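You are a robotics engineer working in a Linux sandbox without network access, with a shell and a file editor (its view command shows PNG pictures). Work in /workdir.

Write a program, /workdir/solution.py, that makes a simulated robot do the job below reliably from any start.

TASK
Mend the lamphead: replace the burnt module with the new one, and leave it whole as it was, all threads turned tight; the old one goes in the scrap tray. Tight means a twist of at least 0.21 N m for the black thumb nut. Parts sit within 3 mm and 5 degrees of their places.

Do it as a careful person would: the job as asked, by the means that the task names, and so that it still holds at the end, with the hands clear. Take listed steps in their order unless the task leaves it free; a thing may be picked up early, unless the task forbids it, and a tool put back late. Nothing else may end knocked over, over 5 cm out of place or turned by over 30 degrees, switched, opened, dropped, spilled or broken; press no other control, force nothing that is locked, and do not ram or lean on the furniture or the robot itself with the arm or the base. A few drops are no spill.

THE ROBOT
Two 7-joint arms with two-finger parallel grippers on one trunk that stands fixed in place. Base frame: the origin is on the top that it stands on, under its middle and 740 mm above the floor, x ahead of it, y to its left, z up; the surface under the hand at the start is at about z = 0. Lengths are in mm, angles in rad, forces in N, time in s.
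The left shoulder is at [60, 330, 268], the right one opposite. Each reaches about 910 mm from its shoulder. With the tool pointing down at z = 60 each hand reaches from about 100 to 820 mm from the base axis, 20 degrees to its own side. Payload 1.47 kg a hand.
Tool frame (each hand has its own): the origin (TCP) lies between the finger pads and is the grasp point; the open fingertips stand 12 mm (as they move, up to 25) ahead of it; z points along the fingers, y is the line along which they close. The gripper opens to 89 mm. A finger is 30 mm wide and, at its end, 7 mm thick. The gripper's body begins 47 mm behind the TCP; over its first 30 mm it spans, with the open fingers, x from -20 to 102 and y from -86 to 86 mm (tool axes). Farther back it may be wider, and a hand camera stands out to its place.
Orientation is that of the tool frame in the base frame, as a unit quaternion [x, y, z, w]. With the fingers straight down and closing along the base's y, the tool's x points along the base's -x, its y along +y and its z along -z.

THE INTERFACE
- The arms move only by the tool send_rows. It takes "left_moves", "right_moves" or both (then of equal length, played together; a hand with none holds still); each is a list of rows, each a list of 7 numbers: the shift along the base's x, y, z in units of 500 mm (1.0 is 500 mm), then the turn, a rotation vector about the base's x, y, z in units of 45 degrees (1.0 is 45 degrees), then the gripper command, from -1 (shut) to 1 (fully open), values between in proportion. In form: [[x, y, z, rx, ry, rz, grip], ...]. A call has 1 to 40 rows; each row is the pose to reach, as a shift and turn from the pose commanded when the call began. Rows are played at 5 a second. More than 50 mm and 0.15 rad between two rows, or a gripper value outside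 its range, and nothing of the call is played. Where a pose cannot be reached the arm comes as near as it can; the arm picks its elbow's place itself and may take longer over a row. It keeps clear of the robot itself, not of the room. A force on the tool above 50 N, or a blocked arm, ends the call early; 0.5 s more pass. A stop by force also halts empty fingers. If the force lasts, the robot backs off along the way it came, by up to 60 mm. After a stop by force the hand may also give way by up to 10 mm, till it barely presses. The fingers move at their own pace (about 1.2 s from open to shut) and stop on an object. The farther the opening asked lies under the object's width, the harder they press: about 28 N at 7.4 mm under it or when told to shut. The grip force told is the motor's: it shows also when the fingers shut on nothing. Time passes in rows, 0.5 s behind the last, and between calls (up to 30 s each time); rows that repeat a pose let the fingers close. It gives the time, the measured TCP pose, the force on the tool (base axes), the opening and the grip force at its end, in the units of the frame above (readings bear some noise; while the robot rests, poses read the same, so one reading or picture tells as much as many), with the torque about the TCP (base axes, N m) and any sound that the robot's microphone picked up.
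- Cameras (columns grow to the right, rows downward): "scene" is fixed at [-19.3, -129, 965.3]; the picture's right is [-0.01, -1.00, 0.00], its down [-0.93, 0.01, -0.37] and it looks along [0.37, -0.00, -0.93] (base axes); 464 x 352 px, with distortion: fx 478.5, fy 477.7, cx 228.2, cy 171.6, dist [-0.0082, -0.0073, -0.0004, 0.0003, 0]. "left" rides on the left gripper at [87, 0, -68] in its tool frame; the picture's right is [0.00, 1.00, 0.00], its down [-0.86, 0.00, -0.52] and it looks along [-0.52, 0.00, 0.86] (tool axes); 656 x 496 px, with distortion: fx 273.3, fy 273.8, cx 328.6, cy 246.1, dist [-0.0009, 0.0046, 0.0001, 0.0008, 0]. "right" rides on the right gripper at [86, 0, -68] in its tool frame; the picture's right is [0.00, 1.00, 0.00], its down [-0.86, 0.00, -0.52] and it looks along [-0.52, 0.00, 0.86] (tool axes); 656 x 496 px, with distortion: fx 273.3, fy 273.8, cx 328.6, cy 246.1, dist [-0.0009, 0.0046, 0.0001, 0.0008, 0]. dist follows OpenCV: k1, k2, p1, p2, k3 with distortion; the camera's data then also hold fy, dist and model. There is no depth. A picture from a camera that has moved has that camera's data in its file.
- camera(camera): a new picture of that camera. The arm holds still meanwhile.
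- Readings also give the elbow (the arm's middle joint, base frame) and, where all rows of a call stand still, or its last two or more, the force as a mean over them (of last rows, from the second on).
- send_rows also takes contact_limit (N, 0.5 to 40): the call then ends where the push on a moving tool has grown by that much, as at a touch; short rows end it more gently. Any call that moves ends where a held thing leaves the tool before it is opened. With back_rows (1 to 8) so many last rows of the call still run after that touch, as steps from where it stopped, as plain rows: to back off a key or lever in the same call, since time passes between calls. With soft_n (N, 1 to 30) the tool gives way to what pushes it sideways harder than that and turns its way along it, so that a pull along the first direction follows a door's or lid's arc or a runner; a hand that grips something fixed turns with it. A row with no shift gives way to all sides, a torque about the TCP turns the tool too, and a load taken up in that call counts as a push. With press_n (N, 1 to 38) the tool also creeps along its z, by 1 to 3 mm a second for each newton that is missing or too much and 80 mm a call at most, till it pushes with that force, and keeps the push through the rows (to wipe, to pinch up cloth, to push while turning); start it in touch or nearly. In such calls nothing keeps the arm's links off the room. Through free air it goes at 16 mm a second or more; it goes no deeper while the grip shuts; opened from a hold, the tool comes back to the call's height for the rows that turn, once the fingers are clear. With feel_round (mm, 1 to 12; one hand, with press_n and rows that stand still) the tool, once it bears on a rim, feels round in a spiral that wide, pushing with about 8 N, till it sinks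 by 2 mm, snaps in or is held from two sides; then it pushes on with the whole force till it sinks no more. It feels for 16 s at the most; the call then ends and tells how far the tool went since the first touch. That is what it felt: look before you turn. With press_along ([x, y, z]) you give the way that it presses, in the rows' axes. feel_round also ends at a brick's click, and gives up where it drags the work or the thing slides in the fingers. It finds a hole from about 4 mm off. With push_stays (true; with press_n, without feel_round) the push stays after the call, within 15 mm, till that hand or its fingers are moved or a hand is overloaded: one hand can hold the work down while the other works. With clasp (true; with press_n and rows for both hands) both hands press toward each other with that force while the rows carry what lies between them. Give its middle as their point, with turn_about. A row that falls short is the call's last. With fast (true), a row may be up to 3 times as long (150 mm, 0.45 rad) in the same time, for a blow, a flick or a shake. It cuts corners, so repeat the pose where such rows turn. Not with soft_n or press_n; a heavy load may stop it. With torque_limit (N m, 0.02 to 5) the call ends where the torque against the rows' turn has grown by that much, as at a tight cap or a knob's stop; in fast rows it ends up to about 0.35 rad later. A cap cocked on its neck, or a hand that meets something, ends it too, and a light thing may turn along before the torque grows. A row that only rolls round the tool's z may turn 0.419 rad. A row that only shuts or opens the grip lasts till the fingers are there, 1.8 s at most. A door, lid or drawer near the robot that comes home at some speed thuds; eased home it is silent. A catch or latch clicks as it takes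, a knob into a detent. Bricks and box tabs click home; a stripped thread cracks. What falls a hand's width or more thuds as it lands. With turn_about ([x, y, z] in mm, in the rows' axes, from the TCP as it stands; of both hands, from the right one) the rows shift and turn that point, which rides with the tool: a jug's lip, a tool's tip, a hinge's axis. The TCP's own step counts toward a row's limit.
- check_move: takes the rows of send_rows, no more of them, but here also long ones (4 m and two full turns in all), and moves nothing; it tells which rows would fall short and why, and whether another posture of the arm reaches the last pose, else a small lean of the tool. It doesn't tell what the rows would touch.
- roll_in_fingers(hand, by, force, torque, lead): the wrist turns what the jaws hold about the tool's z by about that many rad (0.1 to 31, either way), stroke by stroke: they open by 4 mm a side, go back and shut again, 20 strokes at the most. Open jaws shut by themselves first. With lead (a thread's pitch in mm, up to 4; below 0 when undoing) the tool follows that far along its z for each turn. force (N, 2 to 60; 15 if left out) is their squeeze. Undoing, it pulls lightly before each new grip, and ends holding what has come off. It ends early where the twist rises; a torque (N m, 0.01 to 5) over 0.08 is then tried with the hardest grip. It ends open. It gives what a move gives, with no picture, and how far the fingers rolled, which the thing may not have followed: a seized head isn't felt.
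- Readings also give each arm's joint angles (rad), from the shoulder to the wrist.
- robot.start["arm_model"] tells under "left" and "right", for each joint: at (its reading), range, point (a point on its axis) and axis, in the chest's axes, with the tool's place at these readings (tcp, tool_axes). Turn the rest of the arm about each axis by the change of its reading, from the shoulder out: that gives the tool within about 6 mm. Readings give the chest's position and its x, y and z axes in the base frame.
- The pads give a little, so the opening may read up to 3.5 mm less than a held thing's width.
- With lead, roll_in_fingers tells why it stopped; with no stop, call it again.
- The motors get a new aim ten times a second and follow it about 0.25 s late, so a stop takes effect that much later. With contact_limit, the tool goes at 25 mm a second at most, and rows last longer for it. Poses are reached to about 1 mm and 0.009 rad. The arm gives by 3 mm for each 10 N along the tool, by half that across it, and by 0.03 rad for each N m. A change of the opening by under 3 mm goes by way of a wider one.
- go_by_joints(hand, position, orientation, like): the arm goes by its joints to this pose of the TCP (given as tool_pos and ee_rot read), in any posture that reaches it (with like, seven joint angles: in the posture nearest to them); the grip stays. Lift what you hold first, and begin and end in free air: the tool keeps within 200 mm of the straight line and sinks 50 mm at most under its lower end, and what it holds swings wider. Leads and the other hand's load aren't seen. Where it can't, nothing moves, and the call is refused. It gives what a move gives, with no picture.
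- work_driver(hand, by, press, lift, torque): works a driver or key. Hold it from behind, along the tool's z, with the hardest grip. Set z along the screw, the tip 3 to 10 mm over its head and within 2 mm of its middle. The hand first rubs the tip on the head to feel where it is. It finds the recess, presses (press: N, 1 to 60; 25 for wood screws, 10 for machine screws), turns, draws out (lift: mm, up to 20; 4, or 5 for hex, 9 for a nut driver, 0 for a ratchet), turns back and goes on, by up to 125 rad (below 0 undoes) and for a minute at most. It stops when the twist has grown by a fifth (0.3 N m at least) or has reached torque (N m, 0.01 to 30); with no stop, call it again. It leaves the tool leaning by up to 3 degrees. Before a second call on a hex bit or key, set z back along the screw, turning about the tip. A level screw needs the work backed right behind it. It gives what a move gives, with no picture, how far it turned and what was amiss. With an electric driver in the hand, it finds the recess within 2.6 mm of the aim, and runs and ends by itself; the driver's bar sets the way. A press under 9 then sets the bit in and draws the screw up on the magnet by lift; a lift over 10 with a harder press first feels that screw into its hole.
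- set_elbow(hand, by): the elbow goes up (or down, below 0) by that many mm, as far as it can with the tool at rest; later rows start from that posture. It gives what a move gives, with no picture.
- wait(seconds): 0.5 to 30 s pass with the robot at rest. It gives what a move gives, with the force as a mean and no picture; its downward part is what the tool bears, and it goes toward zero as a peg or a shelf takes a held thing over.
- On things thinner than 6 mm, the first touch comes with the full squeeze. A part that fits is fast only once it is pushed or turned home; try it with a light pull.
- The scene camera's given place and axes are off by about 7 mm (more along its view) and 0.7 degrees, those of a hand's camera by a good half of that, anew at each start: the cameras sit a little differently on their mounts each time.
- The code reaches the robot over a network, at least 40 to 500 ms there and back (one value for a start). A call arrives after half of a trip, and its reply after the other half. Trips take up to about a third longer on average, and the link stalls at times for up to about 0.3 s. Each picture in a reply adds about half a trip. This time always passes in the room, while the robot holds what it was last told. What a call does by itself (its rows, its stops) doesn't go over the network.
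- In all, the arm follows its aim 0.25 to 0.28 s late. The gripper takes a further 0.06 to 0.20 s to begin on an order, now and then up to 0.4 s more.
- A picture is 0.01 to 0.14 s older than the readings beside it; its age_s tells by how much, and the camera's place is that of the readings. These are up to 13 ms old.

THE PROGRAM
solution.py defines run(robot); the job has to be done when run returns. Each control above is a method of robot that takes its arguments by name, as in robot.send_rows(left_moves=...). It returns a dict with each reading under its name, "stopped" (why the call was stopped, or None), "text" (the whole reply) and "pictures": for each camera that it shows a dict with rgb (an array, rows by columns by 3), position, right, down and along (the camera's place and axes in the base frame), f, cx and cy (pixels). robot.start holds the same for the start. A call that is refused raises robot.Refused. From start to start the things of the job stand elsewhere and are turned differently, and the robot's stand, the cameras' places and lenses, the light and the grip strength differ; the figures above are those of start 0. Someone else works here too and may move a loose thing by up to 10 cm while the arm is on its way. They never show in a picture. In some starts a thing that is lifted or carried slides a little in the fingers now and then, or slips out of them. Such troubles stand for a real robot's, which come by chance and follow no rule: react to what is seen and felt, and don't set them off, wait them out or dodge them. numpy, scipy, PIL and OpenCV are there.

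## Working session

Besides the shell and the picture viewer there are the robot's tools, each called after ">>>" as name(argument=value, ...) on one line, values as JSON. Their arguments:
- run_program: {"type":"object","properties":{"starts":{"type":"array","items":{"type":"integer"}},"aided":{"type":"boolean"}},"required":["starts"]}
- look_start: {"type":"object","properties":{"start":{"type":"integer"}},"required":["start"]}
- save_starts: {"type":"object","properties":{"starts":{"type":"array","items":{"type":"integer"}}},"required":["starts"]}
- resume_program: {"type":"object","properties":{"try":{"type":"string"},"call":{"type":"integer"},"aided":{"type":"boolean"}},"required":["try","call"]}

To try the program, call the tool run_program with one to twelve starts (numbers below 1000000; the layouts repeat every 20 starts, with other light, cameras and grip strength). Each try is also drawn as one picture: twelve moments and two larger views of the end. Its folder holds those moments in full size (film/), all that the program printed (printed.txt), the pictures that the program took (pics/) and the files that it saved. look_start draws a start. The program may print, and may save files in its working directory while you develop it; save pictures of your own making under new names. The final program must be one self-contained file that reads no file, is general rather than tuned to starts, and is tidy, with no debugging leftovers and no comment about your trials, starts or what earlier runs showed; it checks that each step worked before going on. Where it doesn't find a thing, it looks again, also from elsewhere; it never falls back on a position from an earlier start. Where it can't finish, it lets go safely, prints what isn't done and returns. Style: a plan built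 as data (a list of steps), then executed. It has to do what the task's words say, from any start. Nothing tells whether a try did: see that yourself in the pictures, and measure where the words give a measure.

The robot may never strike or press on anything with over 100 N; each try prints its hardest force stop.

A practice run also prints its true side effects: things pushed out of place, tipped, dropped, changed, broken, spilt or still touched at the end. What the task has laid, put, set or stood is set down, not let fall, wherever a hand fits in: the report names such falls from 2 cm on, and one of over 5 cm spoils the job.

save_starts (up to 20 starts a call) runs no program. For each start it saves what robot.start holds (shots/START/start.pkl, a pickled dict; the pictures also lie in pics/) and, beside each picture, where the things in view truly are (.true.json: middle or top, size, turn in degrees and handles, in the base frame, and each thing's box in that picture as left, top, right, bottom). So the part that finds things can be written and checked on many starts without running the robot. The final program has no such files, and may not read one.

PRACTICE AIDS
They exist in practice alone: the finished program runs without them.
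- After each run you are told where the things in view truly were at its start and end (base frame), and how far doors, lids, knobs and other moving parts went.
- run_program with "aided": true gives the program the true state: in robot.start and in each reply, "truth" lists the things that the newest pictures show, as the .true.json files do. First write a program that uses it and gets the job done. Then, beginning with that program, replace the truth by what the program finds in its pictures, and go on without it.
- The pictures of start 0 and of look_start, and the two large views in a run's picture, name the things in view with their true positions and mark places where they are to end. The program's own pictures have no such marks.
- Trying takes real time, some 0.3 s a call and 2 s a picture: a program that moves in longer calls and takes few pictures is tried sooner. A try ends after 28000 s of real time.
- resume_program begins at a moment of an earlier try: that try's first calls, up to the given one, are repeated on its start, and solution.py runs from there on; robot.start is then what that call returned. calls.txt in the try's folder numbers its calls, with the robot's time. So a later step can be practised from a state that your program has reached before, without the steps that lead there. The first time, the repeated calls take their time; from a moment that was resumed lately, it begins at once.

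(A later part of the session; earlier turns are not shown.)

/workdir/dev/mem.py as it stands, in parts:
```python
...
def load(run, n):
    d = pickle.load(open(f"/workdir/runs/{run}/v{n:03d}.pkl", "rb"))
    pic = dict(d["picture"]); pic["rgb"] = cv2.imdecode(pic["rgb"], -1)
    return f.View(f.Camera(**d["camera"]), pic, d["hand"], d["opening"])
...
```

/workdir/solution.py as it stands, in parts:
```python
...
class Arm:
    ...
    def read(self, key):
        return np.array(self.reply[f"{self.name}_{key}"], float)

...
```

>>> run_program(starts=[53,54,55,56,57,58,59,60,61,62])

```text
start 53: the program ran to its end; ended at 1540 s after 495 calls; force stops 0; side effects: none; picture: runs/038_start53/film.png
truly, at the start (base frame, mm): module middle [300.0, -106.0, 51.0], turned -90.0 degrees; module middle [300.0, -150.0, 51.0], turned -90.0 degrees; module middle [204.0, -163.0, 6.0], turned 119.0 degrees; reflector block middle [300.0, -150.0, 64.0], turned -90.0 degrees; lens plate middle [300.0, -150.0, 77.0], turned -90.0 degrees; lamp hood middle [300.0, -150.0, 84.0], turned -90.0 degrees; black thumb nut middle [300.0, -70.0, 99.0], turned -90.0 degrees; black thumb nut middle [300.0, -230.0, 99.0], turned -90.0 degrees; burnt module middle [300.0, -194.0, 51.0], turned -90.0 degrees; scrap top [420.0, 120.0, 4.0], turned -90.0 degrees; scrap tray middle [420.0, 120.0, 15.0], turned -90.0 degrees; lamphead leaflet middle [627.0, -185.0, 133.0], turned -81.0 degrees
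truly, at the end (base frame, mm): module middle [300.0, -106.0, 51.0], turned -90.0 degrees; module middle [300.0, -150.0, 51.0], turned -90.0 degrees; module middle [300.0, -194.0, 51.0], turned 90.0 degrees; reflector block middle [300.0, -149.0, 64.0], turned -90.0 degrees; lens plate middle [300.0, -149.0, 77.0], turned -90.0 degrees; lamp hood middle [301.0, -150.0, 84.0], turned -90.0 degrees; black thumb nut middle [300.0, -70.0, 99.0], turned -119.0 degrees; black thumb nut middle [300.0, -230.0, 99.0], turned 62.0 degrees; burnt module middle [423.0, 120.0, 10.0], turned -132.0 degrees; scrap top [420.0, 120.0, 4.0], turned -90.0 degrees; strap clamp middle [379.0, 795.0, 5.0], turned 0.0 degrees; brass thumb nut middle [280.0, 840.0, 9.0], turned -90.0 degrees
set the new module in: the new module slipped out of the fingers
Done: the lamphead is mended, both nuts are tight and the burnt module is in the scrap tray.

start 54: the program ran to its end; ended at 1540 s after 449 calls; force stops 0; side effects: none; picture: runs/038_start54/film.png
truly, at the start (base frame, mm): module middle [250.0, -106.0, 51.0], turned -90.0 degrees; module middle [250.0, -150.0, 51.0], turned -90.0 degrees; module middle [334.0, -302.0, 6.0], turned -67.0 degrees; reflector block middle [250.0, -150.0, 64.0], turned -90.0 degrees; lens plate middle [250.0, -150.0, 77.0], turned -90.0 degrees; lamp hood middle [250.0, -150.0, 84.0], turned -90.0 degrees; black thumb nut middle [250.0, -70.0, 99.0], turned -90.0 degrees; black thumb nut middle [250.0, -230.0, 99.0], turned -90.0 degrees; burnt module middle [250.0, -194.0, 51.0], turned -90.0 degrees; scrap top [370.0, 120.0, 4.0], turned -90.0 degrees; lamphead leaflet middle [549.0, -209.0, 133.0], turned -88.0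 degrees; scrap tray middle [370.0, 120.0, 15.0], turned -90.0 degrees
truly, at the end (base frame, mm): module middle [250.0, -106.0, 51.0], turned -90.0 degrees; module middle [250.0, -150.0, 51.0], turned -90.0 degrees; reflector block middle [250.0, -149.0, 64.0], turned -90.0 degrees; lens plate middle [250.0, -150.0, 77.0], turned -90.0 degrees; lamp hood middle [251.0, -151.0, 84.0], turned -90.0 degrees; black thumb nut middle [250.0, -70.0, 99.0], turned 64.0 degrees; black thumb nut middle [250.0, -230.0, 99.0], turned 63.0 degrees; burnt module middle [372.0, 118.0, 10.0], turned -137.0 degrees; scrap top [370.0, 120.0, 4.0], turned -90.0 degrees; strap clamp middle [329.0, 795.0, 5.0], turned 0.0 degrees
Done: the lamphead is mended, both nuts are tight and the burnt module is in the scrap tray.

start 55: the program ran to its end; ended at 1421 s after 449 calls; force stops 0; side effects: none; picture: runs/038_start55/film.png
truly, at the start (base frame, mm): module middle [300.0, -106.0, 51.0], turned -90.0 degrees; module middle [300.0, -150.0, 51.0], turned -90.0 degrees; module middle [390.0, -73.0, 6.0], turned 47.0 degrees; reflector block middle [300.0, -150.0, 64.0], turned -90.0 degrees; lens plate middle [300.0, -150.0, 77.0], turned -90.0 degrees; lamp hood middle [300.0, -150.0, 84.0], turned -90.0 degrees; black thumb nut middle [300.0, -70.0, 99.0], turned -90.0 degrees; black thumb nut middle [300.0, -230.0, 99.0], turned -90.0 degrees; burnt module middle [300.0, -194.0, 51.0], turned -90.0 degrees; scrap top [420.0, 120.0, 4.0], turned -90.0 degrees; scrap tray middle [420.0, 120.0, 15.0], turned -90.0 degrees; lamphead leaflet middle [620.0, -158.0, 133.0], turned -98.0 degrees
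truly, at the end (base frame, mm): module middle [300.0, -106.0, 51.0], turned -90.0 degrees; module middle [300.0, -150.0, 51.0], turned -90.0 degrees; module middle [300.0, -194.0, 51.0], turned 90.0 degrees; reflector block middle [300.0, -149.0, 64.0], turned -90.0 degrees; lens plate middle [301.0, -149.0, 77.0], turned -90.0 degrees; lamp hood middle [300.0, -151.0, 84.0], turned -90.0 degrees; black thumb nut middle [300.0, -70.0, 99.0], turned -123.0 degrees; black thumb nut middle [300.0, -230.0, 99.0], turned 67.0 degrees; burnt module middle [421.0, 123.0, 10.0], turned -137.0 degrees; scrap top [420.0, 120.0, 4.0], turned -90.0 degrees; strap clamp middle [379.0, 795.0, 5.0], turned 0.0 degrees; brass thumb nut middle [280.0, 840.0, 9.0], turned -90.0 degrees
Done: the lamphead is mended, both nuts are tight and the burnt module is in the scrap tray.

start 56: the program ran to its end; ended at 1444 s after 424 calls; force stops 0; side effects: none; picture: runs/038_start56/film.png
truly, at the start (base frame, mm): module middle [250.0, 44.0, 51.0], turned -90.0 degrees; module middle [250.0, 0.0, 51.0], turned -90.0 degrees; module middle [297.0, -300.0, 6.0], turned -17.0 degrees; reflector block middle [250.0, 0.0, 64.0], turned -90.0 degrees; lens plate middle [250.0, 0.0, 77.0], turned -90.0 degrees; lamp hood middle [250.0, 0.0, 84.0], turned -90.0 degrees; black thumb nut middle [250.0, 80.0, 99.0], turned -90.0 degrees; black thumb nut middle [250.0, -80.0, 99.0], turned -90.0 degrees; burnt module middle [250.0, -44.0, 51.0], turned -90.0 degrees; scrap top [370.0, 270.0, 4.0], turned -90.0 degrees; lamphead leaflet middle [581.0, -20.0, 133.0], turned -87.0 degrees; scrap tray middle [370.0, 270.0, 15.0], turned -90.0 degrees
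truly, at the end (base frame, mm): module middle [250.0, 44.0, 51.0], turned -90.0 degrees; module middle [250.0, 0.0, 51.0], turned -90.0 degrees; module middle [250.0, -44.0, 51.0], turned 90.0 degrees; reflector block middle [250.0, 1.0, 64.0], turned -90.0 degrees; lens plate middle [250.0, 1.0, 77.0], turned -90.0 degrees; lamp hood middle [250.0, 1.0, 84.0], turned -90.0 degrees; black thumb nut middle [250.0, 80.0, 99.0], turned -133.0 degrees; black thumb nut middle [250.0, -80.0, 99.0], turned 66.0 degrees; burnt module middle [372.0, 275.0, 10.0], turned -92.0 degrees; scrap top [370.0, 270.0, 4.0], turned -90.0 degrees
Done: the lamphead is mended, both nuts are tight and the burnt module is in the scrap tray.

start 57: the program ran to its end; ended at 1427 s after 438 calls; force stops 0; side effects: none; picture: runs/038_start57/film.png
truly, at the start (base frame, mm): module middle [300.0, -206.0, 51.0], turned -90.0 degrees; module middle [300.0, -250.0, 51.0], turned -90.0 degrees; module middle [440.0, -284.0, 6.0], turned 60.0 degrees; reflector block middle [300.0, -250.0, 64.0], turned -90.0 degrees; lens plate middle [300.0, -250.0, 77.0], turned -90.0 degrees; lamp hood middle [300.0, -250.0, 84.0], turned -90.0 degrees; black thumb nut middle [300.0, -170.0, 99.0], turned -90.0 degrees; black thumb nut middle [300.0, -330.0, 99.0], turned -90.0 degrees; burnt module middle [300.0, -294.0, 51.0], turned -90.0 degrees; scrap top [420.0, 20.0, 4.0], turned -90.0 degrees; scrap tray middle [420.0, 20.0, 15.0], turned -90.0 degrees; lamphead leaflet middle [626.0, -364.0, 133.0], turned -98.0 degrees
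truly, at the end (base frame, mm): module middle [300.0, -206.0, 51.0], turned -90.0 degrees; module middle [300.0, -250.0, 51.0], turned -90.0 degrees; module middle [300.0, -294.0, 51.0], turned 90.0 degrees; reflector block middle [301.0, -250.0, 64.0], turned -90.0 degrees; lens plate middle [300.0, -250.0, 77.0], turned -90.0 degrees; lamp hood middle [300.0, -250.0, 84.0], turned -90.0 degrees; black thumb nut middle [300.0, -170.0, 99.0], turned 45.0 degrees; black thumb nut middle [300.0, -330.0, 99.0], turned 60.0 degrees; burnt module middle [422.0, 18.0, 10.0], turned -137.0 degrees; scrap top [420.0, 20.0, 4.0], turned -90.0 degrees; strap clamp middle [379.0, 695.0, 5.0], turned 0.0 degrees; brass thumb nut middle [280.0, 740.0, 9.0], turned -90.0 degrees; strap clamp middle [379.0, 750.0, 5.0], turned 0.0 degrees; brass thumb nut middle [280.0, 805.0, 9.0], turned -90.0 degrees
set the new module in: the fingers shut to 0 mm, not on the new module
Done: the lamphead is mended, both nuts are tight and the burnt module is in the scrap tray.

start 58: the program ran to its end; ended at 1528 s after 434 calls; force stops 0; side effects: none; picture: runs/038_start58/film.png
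truly, at the start (base frame, mm): module middle [200.0, -6.0, 51.0], turned -90.0 degrees; module middle [200.0, -50.0, 51.0], turned -90.0 degrees; module middle [284.0, -180.0, 6.0], turned 52.0 degrees; reflector block middle [200.0, -50.0, 64.0], turned -90.0 degrees; lens plate middle [200.0, -50.0, 77.0], turned -90.0 degrees; lamp hood middle [200.0, -50.0, 84.0], turned -90.0 degrees; black thumb nut middle [200.0, 30.0, 99.0], turned -90.0 degrees; black thumb nut middle [200.0, -130.0, 99.0], turned -90.0 degrees; burnt module middle [200.0, -94.0, 51.0], turned -90.0 degrees; scrap top [320.0, 220.0, 4.0], turned -90.0 degrees; lamphead leaflet middle [518.0, -41.0, 133.0], turned -91.0 degrees; scrap tray middle [320.0, 220.0, 15.0], turned -90.0 degrees
truly, at the end (base frame, mm): module middle [200.0, -6.0, 51.0], turned -90.0 degrees; module middle [200.0, -50.0, 51.0], turned -90.0 degrees; module middle [200.0, -94.0, 51.0], turned 90.0 degrees; reflector block middle [200.0, -49.0, 64.0], turned -90.0 degrees; lens plate middle [201.0, -49.0, 77.0], turned -90.0 degrees; lamp hood middle [200.0, -49.0, 84.0], turned -90.0 degrees; black thumb nut middle [200.0, 30.0, 99.0], turned -97.0 degrees; black thumb nut middle [200.0, -130.0, 99.0], turned 57.0 degrees; burnt module middle [320.0, 222.0, 10.0], turned -87.0 degrees; scrap top [320.0, 220.0, 4.0], turned -90.0 degrees
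set the new module in: the fingers shut to 0 mm, not on the new module
Done: the lamphead is mended, both nuts are tight and the burnt module is in the scrap tray.

start 59: the program ran to its end; ended at 1412 s after 439 calls; force stops 0; side effects: none; picture: runs/038_start59/film.png
truly, at the start (base frame, mm): module middle [300.0, -206.0, 51.0], turned -90.0 degrees; module middle [300.0, -250.0, 51.0], turned -90.0 degrees; module middle [422.0, -394.0, 6.0], turned -142.0 degrees; reflector block middle [300.0, -250.0, 64.0], turned -90.0 degrees; lens plate middle [300.0, -250.0, 77.0], turned -90.0 degrees; lamp hood middle [300.0, -250.0, 84.0], turned -90.0 degrees; black thumb nut middle [300.0, -170.0, 99.0], turned -90.0 degrees; black thumb nut middle [300.0, -330.0, 99.0], turned -90.0 degrees; burnt module middle [300.0, -294.0, 51.0], turned -90.0 degrees; scrap top [420.0, 20.0, 4.0], turned -90.0 degrees; lamphead leaflet middle [629.0, -327.0, 133.0], turned -84.0 degrees; scrap tray middle [420.0, 20.0, 15.0], turned -90.0 degrees
truly, at the end (base frame, mm): module middle [300.0, -206.0, 51.0], turned -90.0 degrees; module middle [300.0, -250.0, 51.0], turned -90.0 degrees; module middle [300.0, -294.0, 51.0], turned -90.0 degrees; reflector block middle [300.0, -249.0, 64.0], turned -90.0 degrees; lens plate middle [301.0, -250.0, 77.0], turned -90.0 degrees; lamp hood middle [301.0, -250.0, 84.0], turned -90.0 degrees; black thumb nut middle [300.0, -170.0, 99.0], turned 48.0 degrees; black thumb nut middle [300.0, -330.0, 99.0], turned 64.0 degrees; burnt module middle [422.0, 18.0, 10.0], turned -132.0 degrees; scrap top [420.0, 20.0, 4.0], turned -90.0 degrees; strap clamp middle [379.0, 695.0, 5.0], turned 0.0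 degrees; brass thumb nut middle [280.0, 740.0, 9.0], turned -90.0 degrees; strap clamp middle [379.0, 750.0, 5.0], turned 0.0 degrees; brass thumb nut middle [280.0, 805.0, 9.0], turned -90.0 degrees
Done: the lamphead is mended, both nuts are tight and the burnt module is in the scrap tray.

start 60: the program ran to its end; ended at 1481 s after 432 calls; force stops 0; side effects: none; picture: runs/038_start60/film.png
truly, at the start (base frame, mm): module middle [300.0, -156.0, 51.0], turned -90.0 degrees; module middle [300.0, -200.0, 51.0], turned -90.0 degrees; module middle [430.0, -311.0, 6.0], turned -161.0 degrees; reflector block middle [300.0, -200.0, 64.0], turned -90.0 degrees; lens plate middle [300.0, -200.0, 77.0], turned -90.0 degrees; lamp hood middle [300.0, -200.0, 84.0], turned -90.0 degrees; black thumb nut middle [300.0, -120.0, 99.0], turned -90.0 degrees; black thumb nut middle [300.0, -280.0, 99.0], turned -90.0 degrees; burnt module middle [300.0, -244.0, 51.0], turned -90.0 degrees; scrap top [420.0, 70.0, 4.0], turned -90.0 degrees; scrap tray middle [420.0, 70.0, 15.0], turned -90.0 degrees; lamphead leaflet middle [616.0, -259.0, 133.0], turned -92.0 degrees
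truly, at the end (base frame, mm): module middle [300.0, -156.0, 51.0], turned -90.0 degrees; module middle [300.0, -200.0, 51.0], turned -90.0 degrees; module middle [300.0, -244.0, 51.0], turned -90.0 degrees; reflector block middle [300.0, -200.0, 64.0], turned -90.0 degrees; lens plate middle [301.0, -200.0, 77.0], turned -90.0 degrees; lamp hood middle [301.0, -200.0, 84.0], turned -90.0 degrees; black thumb nut middle [300.0, -120.0, 99.0], turned 82.0 degrees; black thumb nut middle [300.0, -280.0, 99.0], turned 49.0 degrees; burnt module middle [422.0, 69.0, 10.0], turned -137.0 degrees; scrap top [420.0, 70.0, 4.0], turned -90.0 degrees; strap clamp middle [379.0, 745.0, 5.0], turned 0.0 degrees; brass thumb nut middle [280.0, 790.0, 9.0], turned -90.0 degrees; strap clamp middle [379.0, 800.0, 5.0], turned 0.0 degrees
Done: the lamphead is mended, both nuts are tight and the burnt module is in the scrap tray.

start 61: the program ran to its end; ended at 1633 s after 622 calls; force stops 0; side effects: none; picture: runs/038_start61/film.png
truly, at the start (base frame, mm): module middle [200.0, -6.0, 51.0], turned -90.0 degrees; module middle [200.0, -50.0, 51.0], turned -90.0 degrees; reflector block middle [200.0, -50.0, 64.0], turned -90.0 degrees; lens plate middle [200.0, -50.0, 77.0], turned -90.0 degrees; lamp hood middle [200.0, -50.0, 84.0], turned -90.0 degrees; black thumb nut middle [200.0, 30.0, 99.0], turned -90.0 degrees; black thumb nut middle [200.0, -130.0, 99.0], turned -90.0 degrees; burnt module middle [200.0, -94.0, 51.0], turned -90.0 degrees; scrap top [320.0, 220.0, 4.0], turned -90.0 degrees; lamphead leaflet middle [404.0, -137.0, 133.0], turned -86.0 degrees; scrap tray middle [320.0, 220.0, 15.0], turned -90.0 degrees
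truly, at the end (base frame, mm): module middle [200.0, -94.0, 51.0], turned 90.0 degrees; reflector block middle [201.0, -49.0, 64.0], turned -90.0 degrees; lens plate middle [200.0, -49.0, 77.0], turned -90.0 degrees; lamp hood middle [200.0, -49.0, 84.0], turned -90.0 degrees; black thumb nut middle [200.0, 30.0, 99.0], turned -128.0 degrees; black thumb nut middle [200.0, -130.0, 99.0], turned 64.0 degrees; burnt module middle [321.0, 219.0, 10.0], turned -87.0 degrees; scrap top [320.0, 220.0, 4.0], turned -90.0 degrees
set the new module in: the left hand fell short of its goal
free the hands: the left hand fell short of its goal
Done: the lamphead is mended, both nuts are tight and the burnt module is in the scrap tray.

start 62: the program ran to its end; ended at 1465 s after 433 calls; force stops 0; side effects: none; picture: runs/038_start62/film.png
truly, at the start (base frame, mm): module middle [250.0, 144.0, 51.0], turned -90.0 degrees; module middle [250.0, 100.0, 51.0], turned -90.0 degrees; module middle [352.0, -165.0, 6.0], turned 109.0 degrees; reflector block middle [250.0, 100.0, 64.0], turned -90.0 degrees; lens plate middle [250.0, 100.0, 77.0], turned -90.0 degrees; lamp hood middle [250.0, 100.0, 84.0], turned -90.0 degrees; black thumb nut middle [250.0, 180.0, 99.0], turned -90.0 degrees; black thumb nut middle [250.0, 20.0, 99.0], turned -90.0 degrees; burnt module middle [250.0, 56.0, 51.0], turned -90.0 degrees; scrap top [366.0, 32.0, 4.0], turned -112.0 degrees; lamphead leaflet middle [570.0, 45.0, 133.0], turned -94.0 degrees; scrap tray middle [366.0, 32.0, 15.0], turned -112.0 degrees
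truly, at the end (base frame, mm): module middle [250.0, 144.0, 51.0], turned -90.0 degrees; module middle [250.0, 100.0, 51.0], turned -90.0 degrees; module middle [250.0, 56.0, 51.0], turned 90.0 degrees; reflector block middle [250.0, 101.0, 64.0], turned -90.0 degrees; lens plate middle [251.0, 101.0, 77.0], turned -90.0 degrees; lamp hood middle [250.0, 100.0, 84.0], turned -90.0 degrees; black thumb nut middle [250.0, 180.0, 99.0], turned -114.0 degrees; black thumb nut middle [250.0, 20.0, 99.0], turned -119.0 degrees; burnt module middle [368.0, 30.0, 10.0], turned -67.0 degrees; scrap top [366.0, 32.0, 4.0], turned -112.0 degrees
Done: the lamphead is mended, both nuts are tight and the burnt module is in the scrap tray.
```

```bash
cd /workdir; ls runs/038_start54/pics | grep png | tail -12 | tr '\n' ' '; echo; head -5 runs/038_start54/calls.txt; cat > dev/t28.py <<'E'
import cv2,glob,numpy as np,json
ims=[]
for s in range(53,63):
    fs=sorted(glob.glob(f'/workdir/runs/038_start{s}/pics/*.png'),key=lambda f:int(f.split('/')[-1].split('_')[0]))
    im=cv2.imread(fs[-1]); j=json.load(open(fs[-1][:-4]+'.json'))
    hsv=im.astype(int); m=(hsv[...,0]-hsv[...,1]>35)&(hsv[...,0]>hsv[...,2]); y,x=np.nonzero(m); cx,cy=int(np.median(x)),int(np.median(y))
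    im=cv2.copyMakeBorder(im,200,200,200,200,0)[cy+200-130:cy+200+130,cx+200-150:cx+200+150].copy()
    cv2.putText(im,str(s),(4,20),0,0.7,(0,255,0),2); ims.append(im)
cv2.imwrite('/workdir/dev/m.png',np.vstack([np.hstack(ims[:5]),np.hstack(ims[5:])]))
E
python3 dev/t28.py
```

```text
385_right.png 391_right.png 402_right.png 410_right.png 415_right.png 431_right.png 435_right.png 442_right.png 447_right.png 463_right.png 487_right.png 491_right.png 
1 1.1 s send_rows
2 2.7 s send_rows
3 3.1 s check_move
4 8.2 s send_rows
5 12.2 s send_rows
```

View /workdir/dev/m.png

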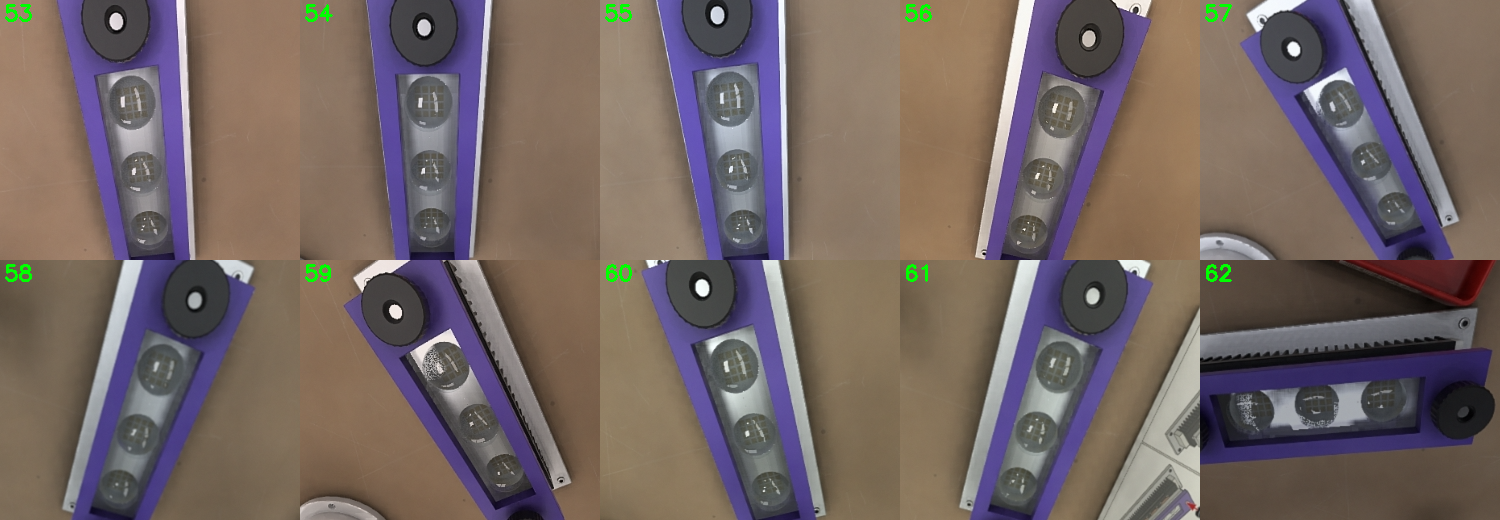

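View /workdir/runs/038_start61/film.png

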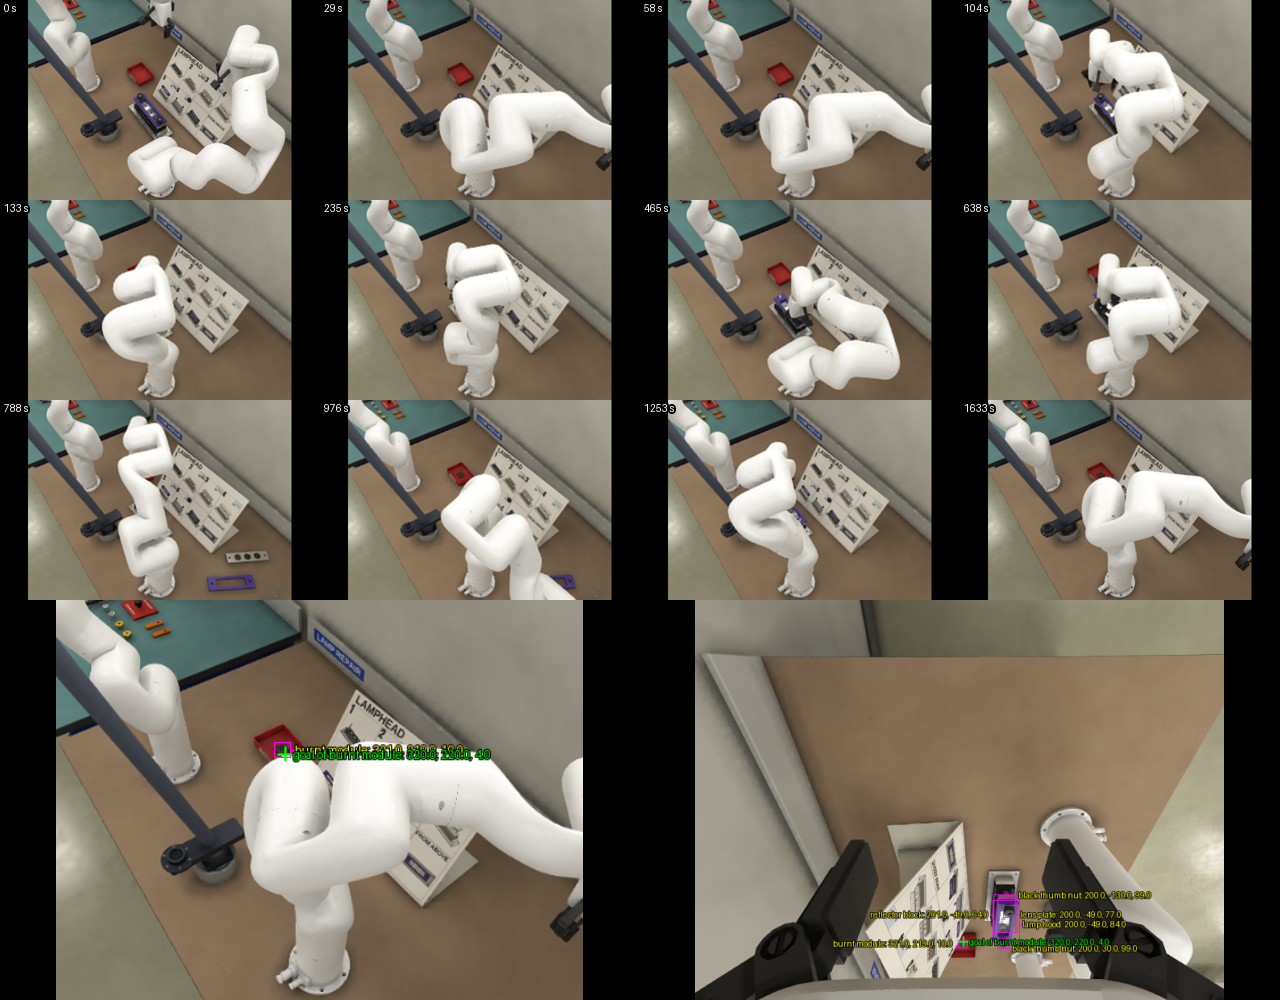

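```bash
cd /workdir && ls -l --time-style=full-iso solution.py && wc -l solution.py && python3 -c "import ast;ast.parse(open('solution.py').read());print('parses')" && grep -nE "open\(|pickle|truth|imwrite|\.save\(|np\.load|imread" solution.py; echo ---; grep -nE "^(import|from) " solution.py; echo ---; ls -lt --time-style=full-iso . | head -15; ls -dt --time-style=full-iso -l tries/* 2>/dev/null | head -12
```

```text
-rw-r--r-- 1 agent agent 85627 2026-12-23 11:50:54.371340484 +0000 solution.py
1732 solution.py
parses
---
7:from dataclasses import dataclass, field, replace
8:from itertools import cycle, product
10:import cv2
11:import numpy as np
12:from numpy import pi as PI
13:from numpy.linalg import inv, norm
14:from scipy import ndimage
15:from scipy.optimize import least_squares
16:from scipy.spatial.transform import Rotation
---
total 196
drwxr-xr-x  10 agent agent  4096 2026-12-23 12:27:33.222964366 +0000 dev
drwxr-xr-x 181 agent agent  4096 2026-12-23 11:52:07.403059834 +0000 runs
drwxr-xr-x   2 agent agent  4096 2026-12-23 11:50:54.446954628 +0000 __pycache__
-rw-r--r--   1 agent agent 85627 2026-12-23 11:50:54.371340484 +0000 solution.py
-rw-r--r--   1 agent agent 85627 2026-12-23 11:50:54.367063114 +0000 final.py
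drwxr-xr-x   2 agent agent  4096 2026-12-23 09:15:23.492149497 +0000 src
drwxr-xr-x  22 agent agent  4096 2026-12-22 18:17:37.825913038 +0000 shots
drwxr-xr-x   2 agent agent  4096 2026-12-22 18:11:07.309930575 +0000 pics
drwxr-xr-x   3 agent agent  4096 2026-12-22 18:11:07.294738691 +0000 start0
```

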